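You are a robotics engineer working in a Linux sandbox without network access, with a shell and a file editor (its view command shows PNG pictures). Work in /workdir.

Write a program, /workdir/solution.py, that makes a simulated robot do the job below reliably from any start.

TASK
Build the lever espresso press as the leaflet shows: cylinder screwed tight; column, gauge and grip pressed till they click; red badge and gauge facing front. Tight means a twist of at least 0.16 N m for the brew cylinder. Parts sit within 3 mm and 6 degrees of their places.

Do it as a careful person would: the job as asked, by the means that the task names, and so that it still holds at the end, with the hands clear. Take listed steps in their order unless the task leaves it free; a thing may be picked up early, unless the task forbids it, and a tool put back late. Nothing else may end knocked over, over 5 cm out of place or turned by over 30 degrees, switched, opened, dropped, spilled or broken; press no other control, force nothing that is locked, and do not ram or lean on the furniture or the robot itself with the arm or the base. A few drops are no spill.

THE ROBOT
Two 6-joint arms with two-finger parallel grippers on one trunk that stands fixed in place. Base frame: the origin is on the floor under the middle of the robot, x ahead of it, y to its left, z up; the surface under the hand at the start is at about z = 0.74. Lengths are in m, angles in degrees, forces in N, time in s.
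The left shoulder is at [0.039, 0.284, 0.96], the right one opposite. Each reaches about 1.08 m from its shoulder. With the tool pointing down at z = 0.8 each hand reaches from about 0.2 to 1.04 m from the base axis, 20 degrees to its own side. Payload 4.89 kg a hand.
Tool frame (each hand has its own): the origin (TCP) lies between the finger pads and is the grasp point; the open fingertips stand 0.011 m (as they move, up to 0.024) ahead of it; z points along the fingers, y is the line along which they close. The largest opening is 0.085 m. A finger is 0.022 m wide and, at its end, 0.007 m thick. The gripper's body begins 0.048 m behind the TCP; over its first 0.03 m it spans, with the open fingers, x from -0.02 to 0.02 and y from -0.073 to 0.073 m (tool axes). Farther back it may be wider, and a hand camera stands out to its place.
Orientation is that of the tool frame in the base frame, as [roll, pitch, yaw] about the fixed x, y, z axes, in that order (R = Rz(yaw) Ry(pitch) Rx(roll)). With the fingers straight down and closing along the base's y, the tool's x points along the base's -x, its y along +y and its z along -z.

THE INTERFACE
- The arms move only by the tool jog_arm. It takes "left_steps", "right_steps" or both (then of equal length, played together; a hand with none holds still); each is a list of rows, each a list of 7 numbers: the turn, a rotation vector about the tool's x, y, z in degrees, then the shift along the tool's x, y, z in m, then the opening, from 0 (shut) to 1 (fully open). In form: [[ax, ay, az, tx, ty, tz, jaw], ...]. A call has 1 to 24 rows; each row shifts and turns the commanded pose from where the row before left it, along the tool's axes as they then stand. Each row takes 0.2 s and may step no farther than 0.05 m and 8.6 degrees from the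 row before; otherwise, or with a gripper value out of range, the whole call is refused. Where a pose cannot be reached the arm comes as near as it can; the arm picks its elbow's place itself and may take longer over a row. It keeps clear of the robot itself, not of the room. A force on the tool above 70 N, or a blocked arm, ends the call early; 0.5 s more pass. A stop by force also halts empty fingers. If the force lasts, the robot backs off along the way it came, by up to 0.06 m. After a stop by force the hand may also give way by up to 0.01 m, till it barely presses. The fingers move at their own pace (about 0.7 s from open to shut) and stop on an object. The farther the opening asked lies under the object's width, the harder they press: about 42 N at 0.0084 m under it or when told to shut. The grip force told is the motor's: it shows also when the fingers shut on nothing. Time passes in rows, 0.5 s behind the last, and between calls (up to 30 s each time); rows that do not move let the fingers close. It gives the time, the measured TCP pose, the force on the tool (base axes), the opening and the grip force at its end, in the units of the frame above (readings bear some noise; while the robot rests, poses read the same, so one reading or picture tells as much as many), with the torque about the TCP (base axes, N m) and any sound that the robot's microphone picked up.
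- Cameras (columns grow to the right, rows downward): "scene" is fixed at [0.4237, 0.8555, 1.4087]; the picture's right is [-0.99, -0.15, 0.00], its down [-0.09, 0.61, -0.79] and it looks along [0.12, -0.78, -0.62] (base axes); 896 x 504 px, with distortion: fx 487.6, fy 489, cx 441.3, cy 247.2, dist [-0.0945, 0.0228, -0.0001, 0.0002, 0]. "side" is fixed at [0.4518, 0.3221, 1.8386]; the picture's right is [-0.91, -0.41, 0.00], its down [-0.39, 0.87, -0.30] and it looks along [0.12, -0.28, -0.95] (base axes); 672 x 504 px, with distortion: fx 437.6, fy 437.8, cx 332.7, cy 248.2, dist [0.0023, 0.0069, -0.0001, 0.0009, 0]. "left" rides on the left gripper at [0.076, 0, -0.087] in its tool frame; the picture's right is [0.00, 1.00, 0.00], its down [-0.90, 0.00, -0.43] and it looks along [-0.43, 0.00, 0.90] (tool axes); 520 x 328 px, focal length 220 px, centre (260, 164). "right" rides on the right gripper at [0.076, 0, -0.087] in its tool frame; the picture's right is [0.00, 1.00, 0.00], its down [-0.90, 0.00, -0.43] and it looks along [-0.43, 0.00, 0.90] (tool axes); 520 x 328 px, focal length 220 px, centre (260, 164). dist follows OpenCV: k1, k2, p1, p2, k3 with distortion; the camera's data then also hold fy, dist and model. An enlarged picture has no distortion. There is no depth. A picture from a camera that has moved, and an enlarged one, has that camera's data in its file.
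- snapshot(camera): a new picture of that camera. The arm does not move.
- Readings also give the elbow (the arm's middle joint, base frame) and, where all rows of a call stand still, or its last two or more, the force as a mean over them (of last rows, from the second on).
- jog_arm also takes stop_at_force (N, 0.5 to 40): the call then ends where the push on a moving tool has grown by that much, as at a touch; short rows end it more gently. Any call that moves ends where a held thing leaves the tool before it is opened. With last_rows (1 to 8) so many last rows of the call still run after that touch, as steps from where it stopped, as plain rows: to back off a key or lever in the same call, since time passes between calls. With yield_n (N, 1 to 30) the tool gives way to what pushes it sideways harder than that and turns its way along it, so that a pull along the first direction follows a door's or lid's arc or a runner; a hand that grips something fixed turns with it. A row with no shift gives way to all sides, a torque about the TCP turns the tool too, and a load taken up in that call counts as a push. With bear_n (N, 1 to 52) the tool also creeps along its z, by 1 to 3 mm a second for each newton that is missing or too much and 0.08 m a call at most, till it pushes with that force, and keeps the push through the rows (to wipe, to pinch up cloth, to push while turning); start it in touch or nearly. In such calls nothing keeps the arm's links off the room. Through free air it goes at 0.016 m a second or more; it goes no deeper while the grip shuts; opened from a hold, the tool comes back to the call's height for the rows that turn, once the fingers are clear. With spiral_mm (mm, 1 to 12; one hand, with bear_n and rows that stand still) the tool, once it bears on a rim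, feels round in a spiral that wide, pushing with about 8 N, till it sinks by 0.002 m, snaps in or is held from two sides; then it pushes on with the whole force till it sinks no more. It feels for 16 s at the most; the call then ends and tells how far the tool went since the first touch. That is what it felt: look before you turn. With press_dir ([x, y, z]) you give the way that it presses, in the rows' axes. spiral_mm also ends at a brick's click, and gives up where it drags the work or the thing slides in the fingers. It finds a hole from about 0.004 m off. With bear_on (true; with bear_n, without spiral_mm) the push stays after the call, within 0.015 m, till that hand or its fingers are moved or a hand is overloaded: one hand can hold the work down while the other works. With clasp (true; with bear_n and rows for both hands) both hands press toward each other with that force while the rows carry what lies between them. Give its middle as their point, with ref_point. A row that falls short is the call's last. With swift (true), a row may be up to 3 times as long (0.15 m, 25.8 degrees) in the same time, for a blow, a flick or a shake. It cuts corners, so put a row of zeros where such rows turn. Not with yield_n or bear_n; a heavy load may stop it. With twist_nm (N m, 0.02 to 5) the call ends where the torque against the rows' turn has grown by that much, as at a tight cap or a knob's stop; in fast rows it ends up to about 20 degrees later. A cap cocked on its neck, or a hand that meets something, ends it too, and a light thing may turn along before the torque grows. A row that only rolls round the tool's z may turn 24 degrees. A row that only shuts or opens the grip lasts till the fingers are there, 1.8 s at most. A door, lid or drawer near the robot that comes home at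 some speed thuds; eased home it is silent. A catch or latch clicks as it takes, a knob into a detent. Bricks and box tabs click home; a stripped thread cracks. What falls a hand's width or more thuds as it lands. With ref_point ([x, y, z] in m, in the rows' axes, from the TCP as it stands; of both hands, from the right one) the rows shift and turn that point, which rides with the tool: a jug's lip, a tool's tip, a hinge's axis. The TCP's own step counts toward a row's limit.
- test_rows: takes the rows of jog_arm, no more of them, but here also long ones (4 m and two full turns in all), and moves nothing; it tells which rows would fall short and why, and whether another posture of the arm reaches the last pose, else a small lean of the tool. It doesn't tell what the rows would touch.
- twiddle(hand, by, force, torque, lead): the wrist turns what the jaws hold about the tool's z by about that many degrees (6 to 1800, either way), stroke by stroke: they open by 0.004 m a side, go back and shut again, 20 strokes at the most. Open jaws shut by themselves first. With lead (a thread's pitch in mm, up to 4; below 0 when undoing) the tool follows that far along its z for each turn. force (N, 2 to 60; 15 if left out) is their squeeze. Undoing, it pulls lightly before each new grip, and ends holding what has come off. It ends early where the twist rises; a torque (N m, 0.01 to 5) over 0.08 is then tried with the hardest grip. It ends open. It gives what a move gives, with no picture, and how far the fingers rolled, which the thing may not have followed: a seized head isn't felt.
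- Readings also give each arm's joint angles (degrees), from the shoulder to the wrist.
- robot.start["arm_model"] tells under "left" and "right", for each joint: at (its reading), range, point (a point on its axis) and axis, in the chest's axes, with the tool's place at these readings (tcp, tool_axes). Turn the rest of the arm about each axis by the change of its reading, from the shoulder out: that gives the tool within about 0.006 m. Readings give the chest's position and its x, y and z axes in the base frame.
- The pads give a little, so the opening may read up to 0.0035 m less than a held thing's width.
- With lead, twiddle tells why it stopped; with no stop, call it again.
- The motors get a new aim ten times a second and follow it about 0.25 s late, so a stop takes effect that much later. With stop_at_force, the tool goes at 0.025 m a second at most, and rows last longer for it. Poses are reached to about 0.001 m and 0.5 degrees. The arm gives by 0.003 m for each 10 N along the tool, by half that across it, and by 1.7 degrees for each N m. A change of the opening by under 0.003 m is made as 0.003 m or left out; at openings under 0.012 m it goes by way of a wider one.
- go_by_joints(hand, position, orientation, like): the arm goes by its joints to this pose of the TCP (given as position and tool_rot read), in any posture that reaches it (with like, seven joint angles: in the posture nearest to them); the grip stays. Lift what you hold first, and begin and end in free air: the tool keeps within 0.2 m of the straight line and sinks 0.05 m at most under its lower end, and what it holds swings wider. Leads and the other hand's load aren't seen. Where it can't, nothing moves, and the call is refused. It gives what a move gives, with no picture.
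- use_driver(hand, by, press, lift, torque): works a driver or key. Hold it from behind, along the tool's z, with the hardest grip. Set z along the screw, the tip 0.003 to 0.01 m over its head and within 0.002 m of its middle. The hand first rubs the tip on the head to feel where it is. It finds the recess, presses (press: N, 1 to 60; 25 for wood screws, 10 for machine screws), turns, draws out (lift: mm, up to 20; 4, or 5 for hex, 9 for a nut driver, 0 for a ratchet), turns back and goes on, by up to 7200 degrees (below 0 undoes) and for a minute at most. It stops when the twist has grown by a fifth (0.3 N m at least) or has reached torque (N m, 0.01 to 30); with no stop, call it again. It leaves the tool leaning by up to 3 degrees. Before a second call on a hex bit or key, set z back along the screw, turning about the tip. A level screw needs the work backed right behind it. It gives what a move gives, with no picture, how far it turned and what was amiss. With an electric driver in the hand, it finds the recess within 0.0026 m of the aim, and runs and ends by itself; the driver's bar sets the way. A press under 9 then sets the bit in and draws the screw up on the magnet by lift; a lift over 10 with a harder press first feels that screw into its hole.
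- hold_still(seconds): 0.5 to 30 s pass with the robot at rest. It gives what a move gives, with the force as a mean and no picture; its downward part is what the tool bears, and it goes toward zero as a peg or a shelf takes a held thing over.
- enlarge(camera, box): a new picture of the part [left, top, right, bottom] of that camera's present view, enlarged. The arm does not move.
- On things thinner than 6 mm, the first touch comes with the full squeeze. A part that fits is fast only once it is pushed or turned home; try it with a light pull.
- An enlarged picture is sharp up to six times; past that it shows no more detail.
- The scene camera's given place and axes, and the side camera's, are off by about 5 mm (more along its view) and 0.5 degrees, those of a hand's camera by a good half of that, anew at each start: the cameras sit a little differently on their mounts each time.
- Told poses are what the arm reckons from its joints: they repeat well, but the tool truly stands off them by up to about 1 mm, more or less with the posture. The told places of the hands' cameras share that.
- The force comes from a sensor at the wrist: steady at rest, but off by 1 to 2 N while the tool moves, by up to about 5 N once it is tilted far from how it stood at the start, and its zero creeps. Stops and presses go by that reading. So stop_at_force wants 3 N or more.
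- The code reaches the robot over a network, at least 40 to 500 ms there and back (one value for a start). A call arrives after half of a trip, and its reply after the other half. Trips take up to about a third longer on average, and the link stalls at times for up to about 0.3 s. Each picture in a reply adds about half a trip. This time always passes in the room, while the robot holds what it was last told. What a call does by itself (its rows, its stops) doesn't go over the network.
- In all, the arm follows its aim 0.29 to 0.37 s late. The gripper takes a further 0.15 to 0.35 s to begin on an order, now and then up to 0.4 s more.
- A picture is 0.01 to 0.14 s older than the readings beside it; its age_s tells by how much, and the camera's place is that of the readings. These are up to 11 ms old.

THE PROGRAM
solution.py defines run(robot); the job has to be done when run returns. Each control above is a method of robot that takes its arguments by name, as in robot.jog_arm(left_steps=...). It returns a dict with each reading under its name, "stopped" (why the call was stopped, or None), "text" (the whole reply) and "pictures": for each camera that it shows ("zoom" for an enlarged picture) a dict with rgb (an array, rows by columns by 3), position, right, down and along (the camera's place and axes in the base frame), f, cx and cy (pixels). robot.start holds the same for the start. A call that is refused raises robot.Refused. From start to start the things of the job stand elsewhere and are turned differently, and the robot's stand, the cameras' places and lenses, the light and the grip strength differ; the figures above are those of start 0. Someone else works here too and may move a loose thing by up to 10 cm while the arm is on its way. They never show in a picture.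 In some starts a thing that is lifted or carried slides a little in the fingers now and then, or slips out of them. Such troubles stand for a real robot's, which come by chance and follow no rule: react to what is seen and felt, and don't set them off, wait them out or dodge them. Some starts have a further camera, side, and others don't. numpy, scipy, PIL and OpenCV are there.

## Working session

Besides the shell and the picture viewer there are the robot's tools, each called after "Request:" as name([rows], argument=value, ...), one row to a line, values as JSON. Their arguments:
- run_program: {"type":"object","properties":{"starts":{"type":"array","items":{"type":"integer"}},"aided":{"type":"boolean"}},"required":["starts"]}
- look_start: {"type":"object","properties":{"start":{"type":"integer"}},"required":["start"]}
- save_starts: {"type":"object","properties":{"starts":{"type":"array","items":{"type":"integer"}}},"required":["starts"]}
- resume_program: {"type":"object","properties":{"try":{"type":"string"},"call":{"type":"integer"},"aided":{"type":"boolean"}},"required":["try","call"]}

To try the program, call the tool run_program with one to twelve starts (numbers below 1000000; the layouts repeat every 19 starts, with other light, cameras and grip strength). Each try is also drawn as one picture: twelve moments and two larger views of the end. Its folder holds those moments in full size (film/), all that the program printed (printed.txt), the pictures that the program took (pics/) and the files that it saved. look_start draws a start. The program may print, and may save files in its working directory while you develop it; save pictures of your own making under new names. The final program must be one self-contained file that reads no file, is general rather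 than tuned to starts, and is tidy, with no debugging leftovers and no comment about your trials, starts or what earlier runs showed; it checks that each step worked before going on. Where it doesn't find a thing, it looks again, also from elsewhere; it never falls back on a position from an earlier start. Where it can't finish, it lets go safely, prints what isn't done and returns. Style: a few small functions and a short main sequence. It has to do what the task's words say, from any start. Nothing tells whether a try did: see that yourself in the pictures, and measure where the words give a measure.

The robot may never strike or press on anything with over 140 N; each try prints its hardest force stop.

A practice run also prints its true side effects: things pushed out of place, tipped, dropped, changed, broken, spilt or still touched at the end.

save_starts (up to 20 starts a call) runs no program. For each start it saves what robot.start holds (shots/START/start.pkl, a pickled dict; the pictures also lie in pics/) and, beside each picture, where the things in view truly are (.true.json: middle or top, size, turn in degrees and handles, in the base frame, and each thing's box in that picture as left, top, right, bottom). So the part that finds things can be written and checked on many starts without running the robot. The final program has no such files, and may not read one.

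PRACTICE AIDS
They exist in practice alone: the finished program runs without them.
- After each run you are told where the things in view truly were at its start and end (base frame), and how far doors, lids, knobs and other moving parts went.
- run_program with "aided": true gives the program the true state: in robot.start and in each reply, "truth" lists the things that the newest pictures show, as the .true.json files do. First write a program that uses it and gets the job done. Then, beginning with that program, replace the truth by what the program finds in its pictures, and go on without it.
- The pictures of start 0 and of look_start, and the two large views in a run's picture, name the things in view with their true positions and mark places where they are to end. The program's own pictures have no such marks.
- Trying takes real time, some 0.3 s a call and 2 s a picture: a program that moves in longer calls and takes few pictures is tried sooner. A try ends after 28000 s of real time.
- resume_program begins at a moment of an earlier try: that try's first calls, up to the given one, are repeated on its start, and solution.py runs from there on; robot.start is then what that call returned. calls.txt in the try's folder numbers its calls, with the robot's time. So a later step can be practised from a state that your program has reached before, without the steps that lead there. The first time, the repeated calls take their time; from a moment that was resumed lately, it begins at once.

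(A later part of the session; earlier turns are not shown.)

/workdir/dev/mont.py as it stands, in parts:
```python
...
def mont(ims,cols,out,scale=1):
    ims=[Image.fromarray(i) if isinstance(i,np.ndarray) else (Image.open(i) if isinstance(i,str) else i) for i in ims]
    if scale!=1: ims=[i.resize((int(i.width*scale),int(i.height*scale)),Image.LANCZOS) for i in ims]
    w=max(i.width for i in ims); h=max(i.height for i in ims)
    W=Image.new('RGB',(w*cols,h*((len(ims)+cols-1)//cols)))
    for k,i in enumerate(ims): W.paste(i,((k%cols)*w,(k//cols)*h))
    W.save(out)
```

```bash
cd /workdir; cat dev/kin.py dev/bot1.py dev/pmodels.py dev/mk.sh dev/e3.py
```

```text
DOWN = np.diag([-1.0, 1.0, -1.0, 1.0])
JOINT_RANGE = np.array([(-90, 105), (8, 158), (-60, 265), (22, 158), (-171, 171)])


def solve_arm(side, tool):
    """Wrist angles (heading, pitch, roll, spin), the joints' centres, and whether the pose is in reach."""
    base, z = np.array([0.06, 0.42 * side, 0.96]), tool[:3, 2]
    wrist = tool[:3, 3] - 0.242 * z
    d = wrist - base
    heading = np.arctan2(d[1], d[0]) + side * np.arcsin(min(0.134 / np.hypot(d[0], d[1]), 1))
    ahead = np.array([np.cos(heading), np.sin(heading), 0])
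    left = np.cross(Z, ahead)
    link = unit(np.cross(z, left))
    r, h = (d - 0.1 * link) @ ahead, (d - 0.1 * link) @ Z
    bend = np.arccos(np.clip((r * r + h * h - 0.425 ** 2 - 0.392 ** 2) / (2 * 0.425 * 0.392), -1, 1))
    lift = np.arctan2(r, h) - np.arctan2(0.392 * np.sin(bend), 0.425 + 0.392 * np.cos(bend))
    pitch, roll = np.arctan2(-link[2], link @ ahead), np.arcsin(np.clip(z @ left, -1, 1))
    spin = np.arctan2(np.cross(link, tool[:3, 0]) @ z, -link @ tool[:3, 0])
    q = np.degrees([lift, bend, lift + bend - pitch, np.pi / 2 - roll, spin])
    elbow = base + 0.425 * (np.sin(lift) * ahead + np.cos(lift) * Z)
    inward, knee = -side * left, wrist - 0.1 * link
    joints = [base + 0.138 * inward, elbow + 0.138 * inward, elbow + 0.007 * inward, knee - 0.127 * inward, knee, wrist]
    ok = r > 0.1 and ((q > JOINT_RANGE[:, 0]) & (q < JOINT_RANGE[:, 1])).all()
    return np.array([heading, pitch, roll, spin]), np.array(joints), ok


def wrist_pose(at, angles):
    rot = Rotation.from_euler('ZYX', angles[:3]) * Rotation.from_euler('z', angles[3])
    return pose(at, rot.as_matrix()) @ DOWN


def gap(A, B):
    D = inv(A) @ B
    return np.linalg.norm(D[:3, 3]), np.degrees(Rotation.from_matrix(D[:3, :3]).magnitude())


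def line(side, A, B, step=0.04, angle=7.0):
    a, b = solve_arm(side, A)[0], solve_arm(side, B)[0]
    n = int(max(1, np.ceil(gap(A, B)[0] / step), np.ceil(np.degrees(np.linalg.norm([np.abs((b-a)[[0,3]]).sum(), *(b-a)[1:3]])) / angle)))
    return [wrist_pose(A[:3, 3] + (B - A)[:3, 3] * t, a + (b - a) * t) for t in np.arange(1, n + 1) / n]
import pickle
CAM=pose((0.076,0,-0.087),np.array([[0,1,0],[-0.9033,0,-0.429],[-0.429,0,0.9033]]).T)
CAM[:3,:3]=Rotation.from_matrix(CAM[:3,:3]).as_matrix()
SIDE={'left':1,'right':-1}
def look_pose(c,target,up):
    z=unit(np.array(target,float)-c); y=unit(np.array(up,float)-z*(z@np.array(up,float)))
    return pose(c,np.array([np.cross(y,z),y,z]).T)@inv(CAM)
class Bot:
    def __init__(s,robot):
        s.r=robot; s.st=dict(robot.start); s.jaw={'left':1.,'right':1.}; s.pics=[]
    def up(s,r): s.st.update(r); return r
    def T(s,h): return pose(s.st[h+'_position'],Rotation.from_euler('xyz',s.st[h+'_tool_rot'],degrees=True).as_matrix())
    def go(s,h,B,jaw=None,step=0.04,angle=7,still=0,**kw):
        A=s.T(h)
        if jaw is not None: s.jaw[h]=jaw
        path=[A]+line(SIDE[h],A,B,step,angle)
        if not all(solve_arm(SIDE[h],p)[2] for p in path): print('path out of range')
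        rows=[]
        for a,b in zip(path,path[1:]):
            D=inv(a)@b
            rows.append([*map(float,Rotation.from_matrix(D[:3,:3]).as_rotvec(degrees=True)),*map(float,D[:3,3]),s.jaw[h]])
        rows+=[[0]*6+[s.jaw[h]]]*still
        while rows:
            r=s.up(s.r.jog_arm(**{h+'_steps':rows[:24]},**kw)); rows=rows[24:]
            if r['stopped']: print('STOP',r['stopped']); break
        e=gap(s.T(h),B)
        if e[0]>0.002 or e[1]>1: print('miss',h,B[:3,3].round(3),np.round(e,4))
        return r
    def grip(s,h,w):
        s.jaw[h]=float(np.clip(w/0.085,0,1))
        return s.up(s.r.jog_arm(**{h+'_steps':[[0]*6+[s.jaw[h]]]}))
    def shoot(s,h,Xw,half,name):
        d=apply(inv(s.T(h)@CAM),Xw)
        u=260+220.3*d[0]/d[2]; v=164+220.3*d[1]/d[2]
        hh=min(163,max(27.4,half*220.3/d[2])); hw=hh*520/328
        u=np.clip(u,hw,520-hw); v=np.clip(v,hh,328-hh)
        r=s.r.enlarge(camera=h,box=[float(u-hw),float(v-hh),float(u+hw),float(v+hh)])
        P=r['pictures']['zoom']; P.update(tool=s.T(h),hand=h,name=name,tools={k:s.T(k) for k in SIDE},widths={k:s.st[k+'_grip_width'] for k in SIDE})
        s.pics.append(P); return P
from geo import *
P0={
'foot':dict(a=60,b=92.5,h=16,c=1.,sy=57.5,sa=23.4,sb=21.4,ia=15.4,ib=13.4,sh=50,fy=-17.5,fa=32,fb=44,ga=29,gb=41,fh=19),
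'pan':dict(a=28,b=40,h=16,ia=25.5,ib=37.5,fl=2.5),
'grate':dict(a=28,w=2.5,p=9.375,z0=5,h=9,rx=23,rw=2,rb=37),
'beaker':dict(r0=17,r1=22.5,z1=6,r=25.5,z2=16,h=50,ri=23,rf=17,zf=3),
'column':dict(a=15,b=13,h=210,ca=20,cb=18,c0=88,c1=96,s=6.5,sz=188,back=9,hz=200,hy=0,hr=3.3),
'arm':dict(sy=75,sa=21.5,sb=19.5,ia=15.6,ib=13.6,sh=34,R=32.5,Ri=29.3,Rh=21,h=18,hl=10,na=12,nh=16,tb=7.5,tx=65,th=10,gx=57,gr=8,gi=3.5,gh=20),
'basket':dict(r=20.5,z1=22,R=24.5,h=31,ri=17.5,zf=2),
'plate':dict(r=17,z1=4,R=23.5,h=9),
'cylinder':dict(R=28.5,z1=14,r=25.5,h=56,ri=19.5,c=1),
'sleeve':dict(R=29.2,ri=26.3,h=30),
'piston':dict(R=19,z1=14,r=7,h=65,c=1),
'gauge':dict(r0=3,z1=9,r1=6,R=20,zc=38,t=9,c=1),
'lever':dict(a=6,b=9.5,l=120,L=158,r=4.5,hz=9.5,hr=3.3),
'pin':dict(R=8.7,z1=16,r=3,h=44),
'grip':dict(R=13,h=80,c=3,cz=4,ri=5),
}
def build(n,p):
    class q: pass
    q.__dict__; q=type('q',(),p)
    if n=='foot': return Shape(box('green',q.a,q.b,0,q.h),
        loft('green',[(q.sa,q.sb,q.h),(q.sa,q.sb,q.sh),(q.ia,q.ib,q.sh),(q.ia,q.ib,q.h)],(0,q.sy,0)),
        loft('green',[(q.fa,q.fb,q.h),(q.fa,q.fb,q.fh),(q.ga,q.gb,q.fh),(q.ga,q.gb,q.h)],(0,q.fy,0)))
    if n=='pan': return Shape(loft('black',[(0,0,0),(q.a,q.b,0),(q.a,q.b,q.h),(q.ia,q.ib,q.h),(q.ia,q.ib,q.fl),(0,0,q.fl)]))
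    if n=='grate': return Shape(*[box('steel',q.a,q.w,q.z0,q.h,(0,q.p*i,0)) for i in range(-4,5)],*[box('steel',q.rw,q.rb,0,q.z0,(s*q.rx,0,0)) for s in(-1,1)])
    if n=='beaker': return Shape(rod('yellow',[(q.r0,0),(q.r1,q.z1),(q.r,q.z2),(q.r,q.h),(q.ri,q.h),(q.ri,q.z2),(q.r1-2.5,q.z1+1.5),(q.rf,q.zf)]))
    if n=='column': return Shape(box('steel',q.a,q.b,0,q.sz),box('black',q.ca,q.cb,q.c0,q.c1),
        *[box('steel',(q.a-q.s)/2,q.b,q.sz,q.h,(s*(q.a+q.s)/2,0,0)) for s in(-1,1)],
        box('steel',q.s,(q.b-q.back)/2,q.sz,q.h,(0,(q.b+q.back)/2,0)),
        rod('black',[(q.hr,-q.a),(q.hr,q.a)],(0,q.hy,q.hz),X))
    if n=='arm': return Shape(loft('green',[(q.sa,q.sb,0),(q.sa,q.sb,q.sh),(q.ia,q.ib,q.sh),(q.ia,q.ib,0)],(0,q.sy,0)),
        loft('green',[(q.R,0),(q.R,q.h),(q.Ri,q.h),(q.Ri,q.hl),(q.Rh,q.hl),(q.Rh,0)]),
        box('green',q.na,(q.sy-q.sb-29.5)/2,0,q.nh,(0,(q.sy-q.sb+29.5)/2,0)),
        box('green',(q.tx-30)/2,q.tb,0,q.th,((q.tx+30)/2,0,0)),
        loft('brass',[(q.gr,q.th),(q.gr,q.gh),(q.gi,q.gh),(q.gi,q.th)],(q.gx,0,0)))
    if n=='basket': return Shape(rod('steel',[(q.r,0),(q.r,q.z1),(q.R,q.z1),(q.R,q.h),(q.ri,q.h),(q.ri,q.zf)]))
    if n=='plate': return Shape(rod('brass',[(q.r,0),(q.r,q.z1),(q.R,q.z1),(q.R,q.h)]))
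    if n=='cylinder': return Shape(loft('copper',[(q.R,0),(q.R,q.z1),(q.r,q.z1),(q.r,q.h-q.c),(q.r-q.c,q.h),(q.ri+q.c,q.h),(q.ri,q.h-q.c),(q.ri,0)]))
    if n=='sleeve': return Shape(loft('black',[(q.R,0),(q.R,q.h),(q.ri,q.h),(q.ri,0)]))
    if n=='piston': return Shape(rod('black',[(q.R,0),(q.R,q.z1),(q.r,q.z1),(q.r,q.h-q.c),(q.r-q.c,q.h)]))
    if n=='gauge': return Shape(rod('steel',[(q.r0,0),(q.r0,q.z1),(q.r1,q.z1),(q.r1,q.zc-q.R+2)]),
        rod('steel',[(q.R-q.c,-q.t),(q.R,q.c-q.t),(q.R,q.t-q.c),(q.R-q.c,q.t)],(0,0,q.zc),Y))
    if n=='lever': return Shape(box('steel',q.a,q.b,0,q.l),rod('steel',[(q.r,q.l),(q.r,q.L)]),rod('black',[(q.hr,-q.a),(q.hr,q.a)],(0,0,q.hz),X))
    if n=='pin': return Shape(rod('brass',[(q.R,0),(q.R,q.z1)]),rod('steel',[(q.r,q.z1),(q.r,q.h)]))
    if n=='grip': return Shape(rod('brown',[(q.ri,30),(q.ri,0),(q.R,0),(q.R,q.h-q.cz),(q.R-q.c,q.h)]))
TRUE={'foot':'press foot','pan':'drip pan','grate':'drip grate','beaker':'enamel beaker','column':'column','arm':'brew arm','basket':'press basket','plate':'shower plate','cylinder':'brew cylinder','sleeve':'heat sleeve','piston':'piston','gauge':'pressure gauge','lever':'lever','pin':'hinge pin','grip':'lever grip'}
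#!/bin/bash
cat dev/geo.py dev/kin.py dev/bot1.py "$1" > solution.py
def run(robot):
    b=Bot(robot)
    def snap(h,box=None):
        r=robot.snapshot(camera=h) if box is None else robot.enlarge(camera=h,box=box)
        P=list(r['pictures'].values())[0]; P.update(hand=h,tools={k:b.T(k) for k in SIDE},widths={k:b.st[k+'_grip_width'] for k in SIDE}); b.pics.append(P)
        for t in r['truth']: TT[t['name']]=t
    TT={t['name']:t for t in robot.start['truth']}
    b.go('right',pose((0.4,-0.33,1.15))@DOWN)
    for h,ys in [('left',[0.42,0.15]),('right',[-0.1,-0.36])]:
        for k,y in enumerate(ys):
            for x in [0.3,0.5,0.7][::1-2*k]:
                c=np.array([x,y,1.18])
                b.go(h,look_pose(c,c+[0.1,0,-0.44],X))
                snap(h,[87,20,433,238])
        b.go(h,pose((0.4,0.45 if h=='left' else -0.33,1.15))@DOWN)
    pickle.dump((TT,b.pics),open('survey.pkl','wb'))
```

View /workdir/start0/pics/000_scene.png

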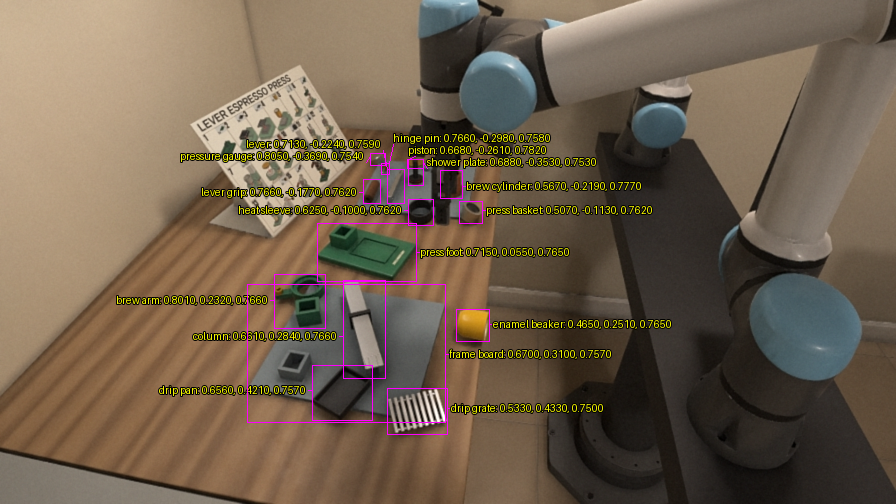

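View /workdir/leafrow0.png

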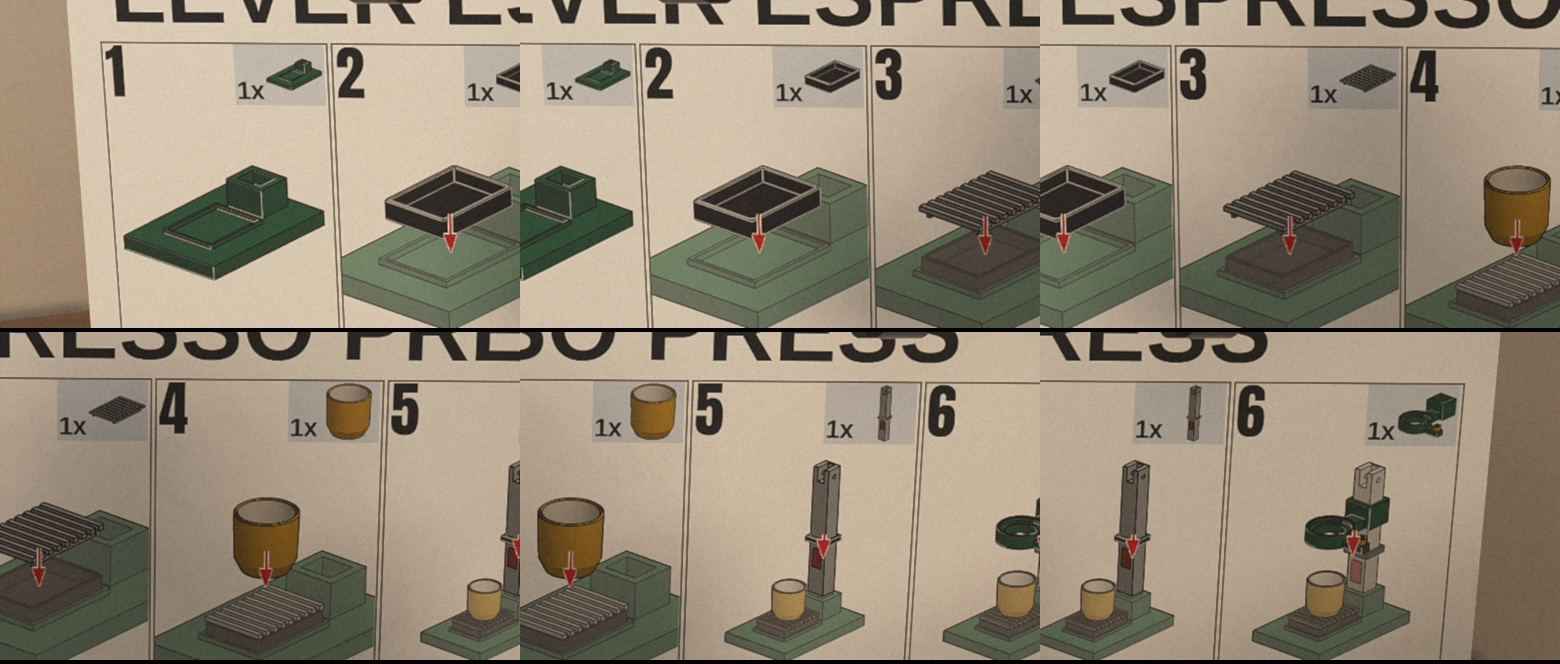

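View /workdir/leafrow1.png

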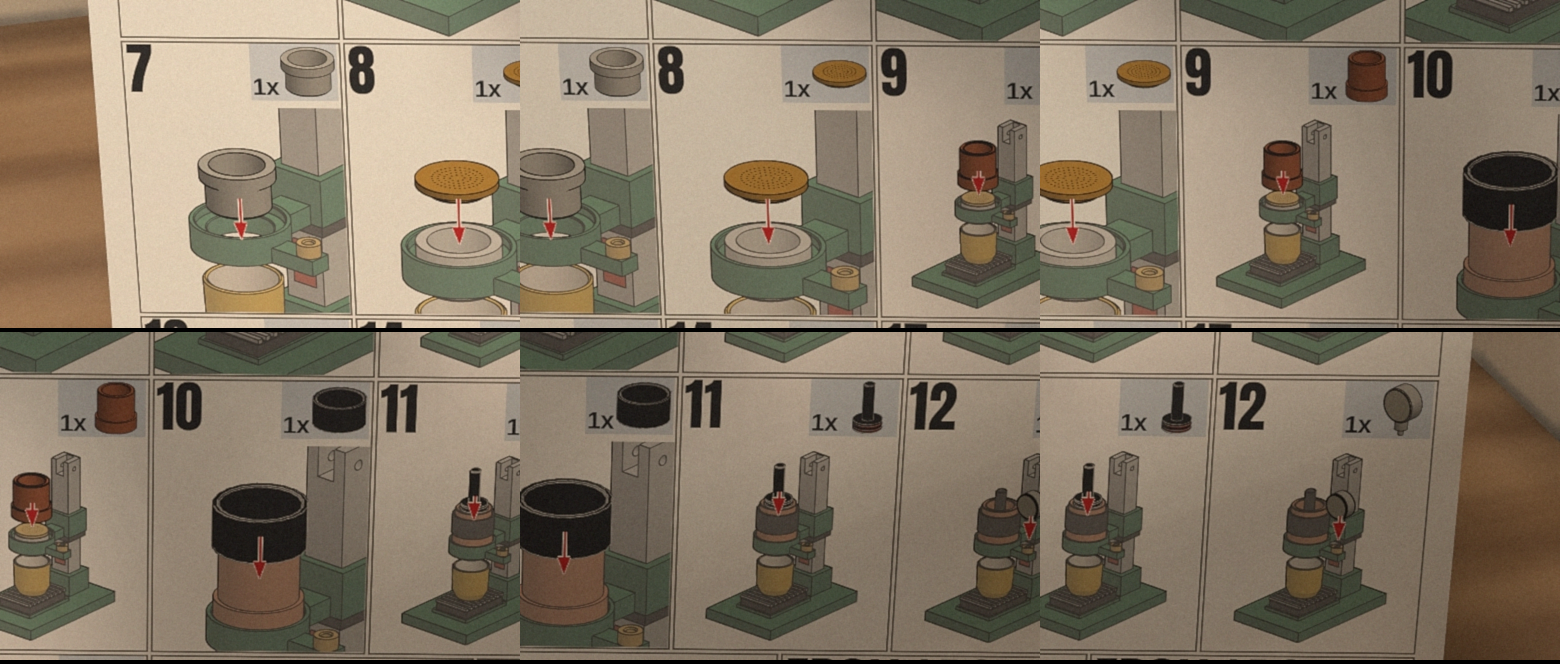

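View /workdir/leafrow2.png

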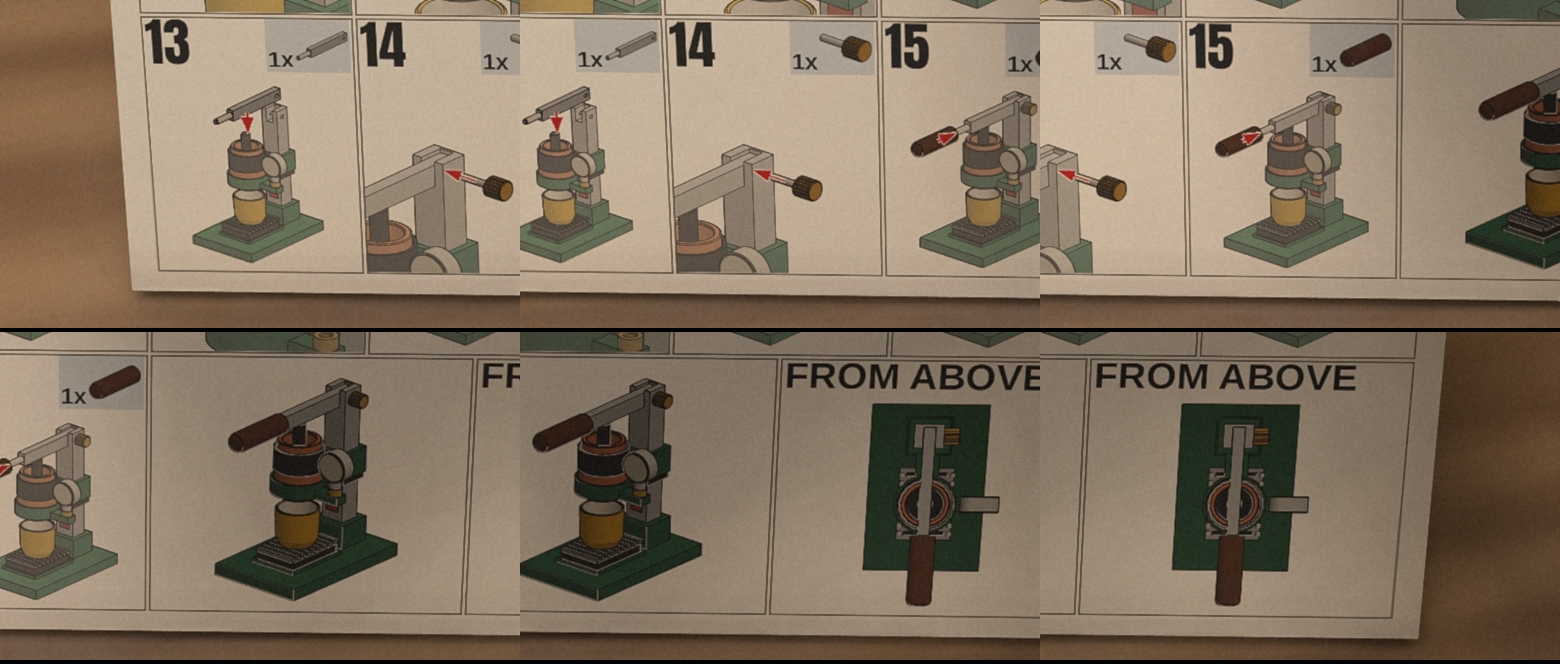

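```bash
cd /workdir; cat truth_tab.txt | cut -c1-220 | head -70; cat dev/ba0.py dev/ba1.py; ls runs/008_start9; cat shots/0/pics/*scene*.true.json | head -60
```

```text
start 0
   brew arm         [0.801, 0.232, 0.766] [0.098, 0.127, 0.034] 23.0 0 [0.749, 0.783] 
   brew cylinder    [0.567, -0.219, 0.777] [0.057, 0.057, 0.056] 158.0 0 [0.749, 0.805] 
   column           [0.661, 0.284, 0.766] [0.04, 0.036, 0.21] -153.0 92 [0.744, 0.789] 
   drip grate       [0.533, 0.433, 0.75] [0.056, 0.08, 0.009] 114.0 10 [0.739, 0.761] 
   drip pan         [0.656, 0.421, 0.757] [0.056, 0.08, 0.016] 158.0 0 [0.749, 0.765] 
   enamel beaker    [0.465, 0.251, 0.765] [0.052, 0.051, 0.05] 85.0 90 [0.74, 0.791] 
   frame board      [0.67, 0.31, 0.757] [0.26, 0.28, 0.034] -93.0 0 [0.74, 0.774] 
   heat sleeve      [0.625, -0.1, 0.762] [0.059, 0.059, 0.03] -7.0 14 [0.739, 0.784] 
   hinge pin        [0.766, -0.298, 0.758] [0.018, 0.018, 0.044] -180.0 90 [0.747, 0.768] 
   lever            [0.713, -0.224, 0.759] [0.012, 0.019, 0.158] 0.0 90 [0.749, 0.768] 
   lever grip       [0.766, -0.177, 0.762] [0.026, 0.026, 0.08] 0.0 90 [0.747, 0.777] 
   piston           [0.668, -0.261, 0.782] [0.038, 0.038, 0.065] 152.0 0 [0.749, 0.814] 
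   press basket     [0.507, -0.113, 0.762] [0.049, 0.049, 0.031] -32.0 26 [0.734, 0.791] 
   press foot       [0.715, 0.055, 0.765] [0.12, 0.185, 0.05] -104.0 0 [0.74, 0.79] 
   pressure gauge   [0.805, -0.369, 0.754] [0.04, 0.018, 0.058] -142.0 75 [0.731, 0.777] 
   shower plate     [0.688, -0.353, 0.753] [0.047, 0.047, 0.009] 128.0 0 [0.749, 0.758] 
start 1
   brew arm         [0.735, 0.244, 0.766] [0.098, 0.127, 0.034] -61.0 0 [0.749, 0.783] 
   brew cylinder    [0.638, -0.344, 0.777] [0.057, 0.057, 0.056] -53.0 0 [0.749, 0.805] 
   column           [0.835, 0.394, 0.763] [0.04, 0.036, 0.21] -31.0 87 [0.736, 0.79] 
   drip grate       [0.597, 0.318, 0.753] [0.056, 0.08, 0.009] -90.0 0 [0.749, 0.758] 
   drip pan         [0.616, 0.45, 0.757] [0.056, 0.08, 0.016] 6.0 12 [0.74, 0.773] 
   enamel beaker    [0.56, 0.217, 0.774] [0.052, 0.051, 0.05] 75.0 0 [0.749, 0.799] 
   heat sleeve      [0.703, -0.163, 0.764] [0.059, 0.059, 0.03] -89.0 0 [0.749, 0.779] 
   hinge pin        [0.826, -0.308, 0.758] [0.018, 0.018, 0.044] -179.0 90 [0.747, 0.768] 
   lever            [0.772, -0.234, 0.759] [0.012, 0.019, 0.158] 1.0 90 [0.749, 0.768] 
   lever board      [0.714, -0.251, 0.749] [0.26, 0.28, 0.019] -89.0 0 [0.74, 0.759] 
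   lever grip       [0.824, -0.186, 0.762] [0.026, 0.026, 0.08] 1.0 90 [0.747, 0.777] 
   piston           [0.69, -0.243, 0.782] [0.038, 0.038, 0.065] 96.0 0 [0.749, 0.814] 
   press basket     [0.607, -0.157, 0.764] [0.049, 0.049, 0.031] 61.0 0 [0.749, 0.78] 
   press foot       [0.774, 0.033, 0.765] [0.12, 0.185, 0.05] 42.0 0 [0.74, 0.79] 
   pressure gauge   [0.796, -0.361, 0.758] [0.04, 0.018, 0.058] 8.0 90 [0.749, 0.767] 
   shower plate     [0.614, -0.247, 0.753] [0.047, 0.047, 0.009] -89.0 0 [0.749, 0.758] 
start 2
   brew arm         [0.82, 0.258, 0.766] [0.098, 0.127, 0.034] 68.0 0 [0.749, 0.783] 
   brew cylinder    [0.61, -0.381, 0.773] [0.057, 0.057, 0.056] -87.0 12 [0.738, 0.809] 
   column           [0.651, 0.384, 0.766] [0.04, 0.036, 0.21] -39.0 92 [0.744, 0.789] 
   drip grate       [0.769, 0.423, 0.749] [0.056, 0.08, 0.009] -95.0 11 [0.739, 0.759] 
   drip pan         [0.585, 0.444, 0.756] [0.056, 0.08, 0.016] 158.0 11 [0.74, 0.773] 
   enamel beaker    [0.591, 0.134, 0.765] [0.052, 0.051, 0.05] -19.0 88 [0.738, 0.793] 
   heat sleeve      [0.655, -0.123, 0.764] [0.059, 0.059, 0.03] 170.0 0 [0.749, 0.779] 
   hinge pin        [0.846, -0.287, 0.758] [0.018, 0.018, 0.044] -176.0 90 [0.747, 0.768] 
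   lever            [0.789, -0.216, 0.759] [0.012, 0.019, 0.158] 4.0 90 [0.749, 0.768] 
   lever board      [0.732, -0.235, 0.749] [0.26, 0.28, 0.019] -86.0 0 [0.74, 0.759] 
   lever grip       [0.839, -0.166, 0.762] [0.026, 0.026, 0.08] 3.0 90 [0.747, 0.777] 
   piston           [0.735, -0.056, 0.763] [0.038, 0.038, 0.065] -177.0 82 [0.732, 0.794] 
   press basket     [0.813, -0.357, 0.764] [0.049, 0.049, 0.031] -115.0 0 [0.749, 0.78] 
   press foot       [0.705, 0.034, 0.765] [0.12, 0.185, 0.05] -107.0 0 [0.74, 0.79] 
   pressure gauge   [0.704, -0.357, 0.758] [0.04, 0.018, 0.058] 42.0 90 [0.749, 0.767] 
   shower plate     [0.646, -0.202, 0.753] [0.047, 0.047, 0.009] -70.0 0 [0.749, 0.758] 
start 3
   brew arm         [0.673, 0.216, 0.766] [0.098, 0.127, 0.034] -130.0 0 [0.749, 0.783] 
   brew cylinder    [0.478, -0.291, 0.777] [0.057, 0.057, 0.056] -98.0 0 [0.749, 0.805] 
   column           [0.671, 0.33, 0.766] [0.04, 0.036, 0.21] 85.0 94 [0.741, 0.791] 
   drip grate       [0.521, 0.275, 0.753] [0.056, 0.08, 0.009] -137.0 0 [0.749, 0.758] 
   drip pan         [0.456, 0.411, 0.757] [0.056, 0.08, 0.016] 173.0 0 [0.749, 0.765] 
   enamel beaker    [0.484, 0.181, 0.774] [0.052, 0.051, 0.05] -107.0 0 [0.749, 0.799] 
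   frame board      [0.588, 0.302, 0.757] [0.26, 0.28, 0.034] -92.0 0 [0.74, 0.774] 
   heat sleeve      [0.574, -0.146, 0.764] [0.059, 0.059, 0.03] -98.0 0 [0.749, 0.779] 
   hinge pin        [0.69, -0.301, 0.758] [0.018, 0.018, 0.044] -177.0 90 [0.747, 0.768] 
   lever            [0.634, -0.229, 0.759] [0.012, 0.019, 0.158] 2.0 90 [0.749, 0.768] 
   lever grip       [0.685, -0.18, 0.762] [0.026, 0.026, 0.08] 2.0 90 [0.747, 0.777] 
   piston           [0.565, -0.248, 0.782] [0.038, 0.038, 0.065] -88.0 0 [0.749, 0.814] 
   press basket     [0.473, -0.124, 0.764] [0.049, 0.049, 0.031] -93.0 0 [0.749, 0.78] 
   press foot       [0.511, 0.034, 0.765] [0.12, 0.185, 0.05] -81.0 0 [0.74, 0.79] 
   pressure gauge   [0.552, -0.307, 0.76] [0.04, 0.018, 0.058] -138.0 94 [0.749, 0.771] 
   shower plate     [0.638, -0.38, 0.752] [0.047, 0.047, 0.009] 125.0 28 [0.733, 0.77] 
start 4
   brew arm         [0.797, 0.221, 0.766] [0.098, 0.127, 0.034] -39.0 0 [0.749, 0.783] 
import sys,pickle,os
sys.path.insert(0,'dev')
from pmodels import *; from mont import mont
import scipy.sparse as sp
def ba(P,Ts,D,obs,reaches,dims=True,fixed=(),sig=1.0,verbose=False):
    # obs: list of (view, inst); inst=(name,tag); Ts[inst]; D[hand]
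    insts=list(Ts); hands=list(D)
    for reach in reaches:
        S={n:build(n,P[n]) for n in {i[0] for i in insts}}
        keys=[(n,k) for n in S for k in P[n] if (n,k) not in fixed] if dims else []
        dS={}
        for n,k in keys:
            s=build(n,{**P[n],k:P[n][k]+1e-4})
            dS[n,k]=(s.points-S[n].points)/1e-7 if len(s.points)==len(S[n].points) else 0*S[n].points
        N=6*len(insts)+6*len(hands)+len(keys); H=np.zeros((N,N)); b=np.zeros(N); st={}
        for v,inst in obs:
            s=S[inst[0]]; C=inv(v.told@D[v.hand])@Ts[inst]
            k,pl,w=match_edges(v,s,C,reach,getattr(v,'others',()))
            pc=apply(C,s.points[k]); r=(pl*pc).sum(1); pp=pl@C[:3,:3]
            J=np.zeros((len(k),N)); i=6*insts.index(inst); j=6*len(insts)+6*hands.index(v.hand)
            J[:,i:i+3]=np.cross(s.points[k],pp); J[:,i+3:i+6]=pp
            J[:,j:j+3]=-np.cross(pc,pl); J[:,j+3:j+6]=-pl
            for m,key in enumerate(keys):
                if key[0]==inst[0]: J[:,N-len(keys)+m]=(dS[key][k]*pp).sum(1)
            ww=w*s.weights[k]/(1+(r/(reach/3))**2)**2
            H+=J.T@(J*ww[:,None]); b+=J.T@(ww*r); st.setdefault(inst,[]).append((np.abs(r)<0.3e-3)*w)
        damp=np.r_[np.tile([2e-4]*3+[.3]*3,len(insts)),np.tile([1e-2]*3+[.3]*3,len(hands)),np.ones(len(keys))*sig]
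        x=-np.linalg.solve(H+np.diag(damp),b)
        for m,i in enumerate(insts): Ts[i]=Ts[i]@twist(x[6*m:6*m+6])
        for m,h in enumerate(hands): D[h]=D[h]@twist(x[6*(m+len(insts)):][:6])
        for m,(n,k) in enumerate(keys): P[n][k]+=x[N-len(keys)+m]*1000
    if verbose:
        print({i[0]:round(float(np.concatenate(v).mean()),2) for i,v in st.items()})
        for h in D: print(h,np.round(D[h][:3,3]*1000,2),np.round(Rotation.from_matrix(D[h][:3,:3]).as_rotvec(degrees=True),3))
def from_truth(n,t,s,tiltax=None):
    R=turn(Z,t['yaw'])@turn(X,t['tilt'])
    return pose(np.array(t['centre'])-R[:3,:3]@s.middle,R[:3,:3])
if __name__=='__main__':
    T,out=pickle.load(open('runs/005_start3/closeups.pkl','rb'))
    P={n:dict(p) for n,p in P0.items()}
    Ts={(n,3):from_truth(n,T[TRUE[n]],build(n,P[n])) for n in P}
    s=build('plate',P['plate']); R=turn(X,28); Ts['plate',3]=pose(np.array(T['shower plate']['centre'])-R[:3,:3]@s.middle,R[:3,:3])
    name={v:k for k,v in TRUE.items()}
    obs=[(View(p,p['hand']),(name[p['name']],3)) for p in out]
    D={'left':np.eye(4),'right':np.eye(4)}
    ba(P,Ts,D,obs,[.006]*4+[.004]*4+[.003]*3,dims=False,verbose=True)
    ba(P,Ts,D,obs,[.003]*6+[.002]*6+[.001]*6,sig=3,verbose=True)
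    for n in P: print(n,{k:round(float(v),1) for k,v in P[n].items()}, np.round(apply(Ts[n,3],build(n,P[n]).middle)-T[TRUE[n]]['centre'],4))
    pickle.dump((P,Ts,D),open('dev/ba0.pkl','wb'))
    ims=[draw(v,build(i[0],P[i[0]]),inv(v.told@D[v.hand])@Ts[i])[::-1,::-1] for v,i in obs[2::4]]
    mont(ims,4,'tmp.png',0.95)
import sys,pickle,os,copy
sys.path.insert(0,'dev')
from ba0 import *
name={v:k for k,v in TRUE.items()}
P,Ts0,D0=pickle.load(open('dev/ba0.pkl','rb'))
P={n:dict(p) for n,p in P0.items()}
P['column'].update(c0=86,c1=94,sz=186,hz=200,hr=3.2); P['arm'].update(h=20,hl=13,nh=14,gx=56,gi=4,sa=21.3,sb=19.3,ia=15.4,ib=13.4)
P['grate'].update(w=2.5,p=9.375,z0=5); P['cylinder'].update(z1=17); P['piston'].update(z1=13,r=7.4); P['gauge'].update(z1=8,r1=7); P['pin'].update(z1=15,R=8.8); P['grip'].update(c=1.6,ri=5.4); P['lever'].update(r=5)
P['beaker'].update(r1=20.2,z1=4.4,h=50.5); P['plate'].update(z1=5,r=16.8);P['basket'].update(r=21,ri=17.9)
fixed={('foot','a'),('foot','b'),('foot','sh'),('pan','h'),('grate','h'),('column','h'),('arm','sh'),('basket','h'),('plate','h'),('cylinder','h'),('sleeve','h'),('piston','h'),('gauge','zc'),('lever','L'),('pin','h'),('grip','h')}
fixed-={('foot','a'),('foot','b')}
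Ts={};obs=[];D={}
for tag,f in [(3,'runs/005_start3'),(4,'runs/006_start4')]:
    T,out=pickle.load(open(f+'/closeups.pkl','rb'))
    for p in out:
        if p['name'] not in name: continue
        n=name[p['name']]
        Ts[n,tag]=Ts0[n,3] if tag==3 and n!='grate' else from_truth(n,T[p['name']],build(n,P[n]))
        obs.append((View(p,p['hand']+str(tag)),(n,tag))); D[p['hand']+str(tag)]=np.eye(4)
TT={3:pickle.load(open('runs/005_start3/closeups.pkl','rb'))[0],4:T}
D['right3']=D0['right']
g=[o for o in obs if o[1][0]!='grate']
ba(P,Ts,D,g,[.006]*3+[.004]*4+[.003]*3+[.002]*3,dims=False,verbose=True)
for tag in (3,4): Ts['grate',tag]=from_truth('grate',TT[tag]['drip grate'],build('grate',P['grate']))
ba(P,Ts,D,obs,[.002]*8+[.0012]*8+[.0008]*5,sig=3,verbose=True,fixed=fixed)
for n in P: print(n,{k:round(float(v),2) for k,v in P[n].items()}, [np.round(1000*(apply(Ts[n,t],build(n,P[n]).middle)-TT[t][TRUE[n]]['centre']),1).tolist() for t in (3,4) if (n,t) in Ts])
pickle.dump((P,Ts,D,obs),open('dev/ba1.pkl','wb'))
calls.txt
film
film.png
pics
printed.txt
solution.py
survey.pkl
{"time_s": 0.0, "things": [{"name": "press foot", "centre": [0.715, 0.055, 0.765], "size": [0.12, 0.185, 0.05], "yaw": -104.0, "tilt": 0, "foot_top_z": [0.74, 0.79], "box": [317, 223, 416, 281]}, {"name": "drip pan", "centre": [0.656, 0.421, 0.757], "size": [0.056, 0.08, 0.016], "yaw": 158.0, "tilt": 0, "foot_top_z": [0.749, 0.765], "box": [312, 365, 372, 420]}, {"name": "drip grate", "centre": [0.533, 0.433, 0.75], "size": [0.056, 0.08, 0.009], "yaw": 114.0, "tilt": 10, "foot_top_z": [0.739, 0.761], "box": [387, 388, 447, 434]}, {"name": "enamel beaker", "centre": [0.465, 0.251, 0.765], "size": [0.052, 0.051, 0.05], "yaw": 85.0, "tilt": 90, "foot_top_z": [0.74, 0.791], "box": [456, 309, 489, 341]}, {"name":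 "brew arm", "centre": [0.801, 0.232, 0.766], "size": [0.098, 0.127, 0.034], "yaw": 23.0, "tilt": 0, "foot_top_z": [0.749, 0.783], "box": [274, 274, 325, 328]}, {"name": "press basket", "centre": [0.507, -0.113, 0.762], "size": [0.049, 0.049, 0.031], "yaw": -32.0, "tilt": 26, "foot_top_z": [0.734, 0.791], "box": [459, 201, 482, 223]}, {"name": "shower plate", "centre": [0.688, -0.353, 0.753], "size": [0.047, 0.047, 0.009], "yaw": 128.0, "tilt": 0, "foot_top_z": [0.749, 0.758], "box": [407, 159, 423, 168]}, {"name": "heat sleeve", "centre": [0.625, -0.1, 0.762], "size": [0.059, 0.059, 0.03], "yaw": -7.0, "tilt": 14, "foot_top_z": [0.739, 0.784], "box": [408, 199, 433, 225]}, {"name": "piston", "centre": [0.668, -0.261, 0.782], "size": [0.038, 0.038, 0.065], "yaw": 152.0, "tilt": 0, "foot_top_z": [0.749, 0.814], "box": [408, 159, 423, 185]}, {"name": "lever", "centre": [0.713, -0.224, 0.759], "size": [0.012, 0.019, 0.158], "yaw": 0.0, "tilt": 90, "foot_top_z": [0.749, 0.768], "box": [387, 169, 404, 203]}, {"name": "hinge pin", "centre": [0.766, -0.298, 0.758], "size": [0.018, 0.018, 0.044], "yaw": -180.0, "tilt": 90, "foot_top_z": [0.747, 0.768], "box": [381, 163, 389, 174]}, {"name": "column", "centre": [0.661, 0.284, 0.766], "size": [0.04, 0.036, 0.21], "yaw": -153.0, "tilt": 92, "foot_top_z": [0.744, 0.789], "box": [343, 280, 385, 378]}, {"name": "brew cylinder", "centre": [0.567, -0.219, 0.777], "size": [0.057, 0.057, 0.056], "yaw": 158.0, "tilt": 0, "foot_top_z": [0.749, 0.805], "box": [440, 170, 462, 198]}, {"name": "pressure gauge", "centre": [0.805, -0.369, 0.754], "size": [0.04, 0.018, 0.058], "yaw": -142.0, "tilt": 75, "foot_top_z": [0.731, 0.777], "box": [370, 153, 385, 165]}, {"name": "lever grip", "centre": [0.766, -0.177, 0.762], "size": [0.026, 0.026, 0.08],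 "yaw": 0.0, "tilt": 90, "foot_top_z": [0.747, 0.777], "box": [363, 179, 380, 203]}, {"name": "frame board", "centre": [0.67, 0.31, 0.757], "size": [0.26, 0.28, 0.034], "yaw": -93.0, "tilt": 0, "foot_top_z": [0.74, 0.774], "box": [247, 284, 445, 422]}]}
```

```bash
cd /workdir; cat dev/mont.py; python3 - <<'E'
import json,glob,collections,pickle,sys,numpy as np
sys.path.insert(0,'dev')
from mont import mont
t=collections.defaultdict(list); pos=collections.defaultdict(list)
ims=[]
for n in range(19):
    d={}
    for f in glob.glob(f'shots/{n}/pics/*.true.json'):
        for x in json.load(open(f))['things']: d[x['name']]=x
    for k,x in d.items(): t[k].append(x['tilt']); pos[k].append(x['centre'])
    s=pickle.load(open(f'shots/{n}/start.pkl','rb')); ims.append(s['pictures']['scene']['rgb'])
for k in t: print(k,sorted(t[k]),np.min(pos[k],0)[:2],np.max(pos[k],0)[:2])
mont(ims,5,'tmp.png',0.36)
P=pickle.load(open('dev/ba1.pkl','rb'))[0]
for n in P: print(n,{k:round(float(v),2) for k,v in P[n].items()})
E
```

```text
from PIL import Image
import numpy as np
def mont(ims,cols,out,scale=1):
    ims=[Image.fromarray(i) if isinstance(i,np.ndarray) else (Image.open(i) if isinstance(i,str) else i) for i in ims]
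    if scale!=1: ims=[i.resize((int(i.width*scale),int(i.height*scale)),Image.LANCZOS) for i in ims]
    w=max(i.width for i in ims); h=max(i.height for i in ims)
    W=Image.new('RGB',(w*cols,h*((len(ims)+cols-1)//cols)))
    for k,i in enumerate(ims): W.paste(i,((k%cols)*w,(k//cols)*h))
    W.save(out)
press foot [0, 0, 0, 0, 0, 0, 0, 0, 0, 0, 0, 0, 0, 0, 0, 0, 0, 0, 0] [ 0.366 -0.073] [0.774 0.087]
drip pan [0, 0, 0, 0, 0, 0, 0, 0, 0, 0, 0, 0, 0, 10, 11, 12, 12, 13, 14] [0.273 0.314] [0.855 0.45 ]
drip grate [0, 0, 0, 0, 0, 0, 0, 0, 0, 0, 0, 0, 0, 0, 0, 0, 10, 11, 11] [0.32 0.14] [0.769 0.433]
enamel beaker [0, 0, 0, 0, 0, 0, 0, 0, 0, 0, 17, 88, 88, 88, 89, 89, 89, 89, 90] [0.308 0.072] [0.629 0.348]
brew arm [0, 0, 0, 0, 0, 0, 0, 0, 0, 0, 0, 0, 0, 0, 0, 0, 6, 7, 10] [0.46  0.137] [0.82  0.298]
press basket [0, 0, 0, 0, 0, 0, 0, 0, 0, 0, 0, 0, 0, 0, 0, 17, 17, 23, 26] [ 0.384 -0.447] [ 0.813 -0.113]
shower plate [0, 0, 0, 0, 0, 0, 0, 0, 0, 0, 0, 0, 0, 0, 0, 0, 19, 28, 30] [ 0.279 -0.38 ] [ 0.688 -0.2  ]
heat sleeve [0, 0, 0, 0, 0, 0, 0, 0, 0, 0, 0, 0, 0, 0, 0, 0, 13, 14, 17] [ 0.403 -0.378] [ 0.724 -0.1  ]
piston [0, 0, 0, 0, 0, 0, 0, 0, 0, 0, 0, 0, 0, 0, 0, 82, 103, 103, 103] [ 0.37  -0.499] [ 0.735 -0.056]
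lever [90, 90, 90, 90, 90, 90, 90, 90, 90, 90, 90, 90, 90, 90, 90, 90, 90, 90, 90] [ 0.464 -0.343] [ 0.789 -0.206]
hinge pin [90, 90, 90, 90, 90, 90, 90, 90, 90, 90, 90, 90, 90, 90, 90, 90, 90, 90, 90] [ 0.509 -0.423] [ 0.846 -0.277]
column [86, 87, 92, 92, 92, 92, 92, 93, 93, 93, 93, 93, 93, 94, 94, 95, 96, 97, 97] [0.477 0.182] [0.835 0.458]
brew cylinder [0, 0, 0, 0, 0, 0, 0, 0, 0, 0, 0, 0, 0, 0, 10, 11, 11, 12, 15] [ 0.31  -0.463] [ 0.64  -0.131]
pressure gauge [71, 75, 84, 90, 90, 90, 90, 90, 90, 90, 90, 90, 90, 90, 90, 90, 94, 103, 105] [ 0.359 -0.485] [ 0.805 -0.232]
lever grip [90, 90, 90, 90, 90, 90, 90, 90, 90, 90, 90, 90, 90, 90, 90, 90, 90, 90, 90] [ 0.521 -0.302] [ 0.842 -0.156]
frame board [0, 0, 0, 0, 0, 0, 0, 0, 0, 0] [0.523 0.186] [0.708 0.314]
lever board [0, 0, 0, 0, 0, 0, 0, 0] [ 0.505 -0.287] [ 0.732 -0.224]
press leaflet [0] [ 0.725 -0.209] [ 0.725 -0.209]
foot {'a': 59.59, 'b': 91.93, 'h': 15.87, 'c': 1.0, 'sy': 57.45, 'sa': 23.1, 'sb': 21.08, 'ia': 15.26, 'ib': 13.24, 'sh': 50.0, 'fy': -17.45, 'fa': 31.93, 'fb': 43.61, 'ga': 28.51, 'gb': 41.09, 'fh': 18.79}
pan {'a': 27.45, 'b': 39.3, 'h': 16.0, 'ia': 25.41, 'ib': 37.17, 'fl': 3.02}
grate {'a': 27.76, 'w': 2.32, 'p': 9.37, 'z0': 5.22, 'h': 9.0, 'rx': 22.66, 'rw': 1.24, 'rb': 35.42}
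beaker {'r0': 18.11, 'r1': 20.67, 'z1': 3.75, 'r': 26.0, 'z2': 15.44, 'h': 50.98, 'ri': 22.99, 'rf': 16.94, 'zf': 3.8}
column {'a': 14.89, 'b': 12.64, 'h': 210.0, 'ca': 19.72, 'cb': 17.62, 'c0': 85.88, 'c1': 93.61, 's': 6.27, 'sz': 186.02, 'back': 9.0, 'hz': 197.75, 'hy': 0.67, 'hr': 1.99}
arm {'sy': 74.92, 'sa': 21.11, 'sb': 19.16, 'ia': 15.26, 'ib': 13.23, 'sh': 34.0, 'R': 32.49, 'Ri': 29.72, 'Rh': 21.45, 'h': 20.0, 'hl': 13.19, 'na': 11.81, 'nh': 13.84, 'tb': 7.79, 'tx': 64.66, 'th': 10.67, 'gx': 55.94, 'gr': 7.98, 'gi': 4.17, 'gh': 20.01}
basket {'r': 20.42, 'z1': 21.95, 'R': 24.67, 'h': 31.0, 'ri': 17.96, 'zf': 3.95}
plate {'r': 16.63, 'z1': 4.95, 'R': 23.63, 'h': 9.0}
cylinder {'R': 28.69, 'z1': 16.86, 'r': 25.62, 'h': 56.0, 'ri': 19.55, 'c': 1.02}
sleeve {'R': 29.46, 'ri': 26.09, 'h': 30.0}
piston {'R': 19.13, 'z1': 12.91, 'r': 7.42, 'h': 65.0, 'c': 0.89}
gauge {'r0': 2.86, 'z1': 7.83, 'r1': 7.08, 'R': 20.11, 'zc': 38.0, 't': 9.05, 'c': 1.0}
lever {'a': 5.76, 'b': 9.85, 'l': 119.49, 'L': 158.0, 'r': 4.89, 'hz': 9.53, 'hr': 3.35}
pin {'R': 8.84, 'z1': 15.16, 'r': 3.01, 'h': 44.0}
grip {'R': 12.78, 'h': 80.0, 'c': 3.02, 'cz': 5.27, 'ri': 5.91}
```

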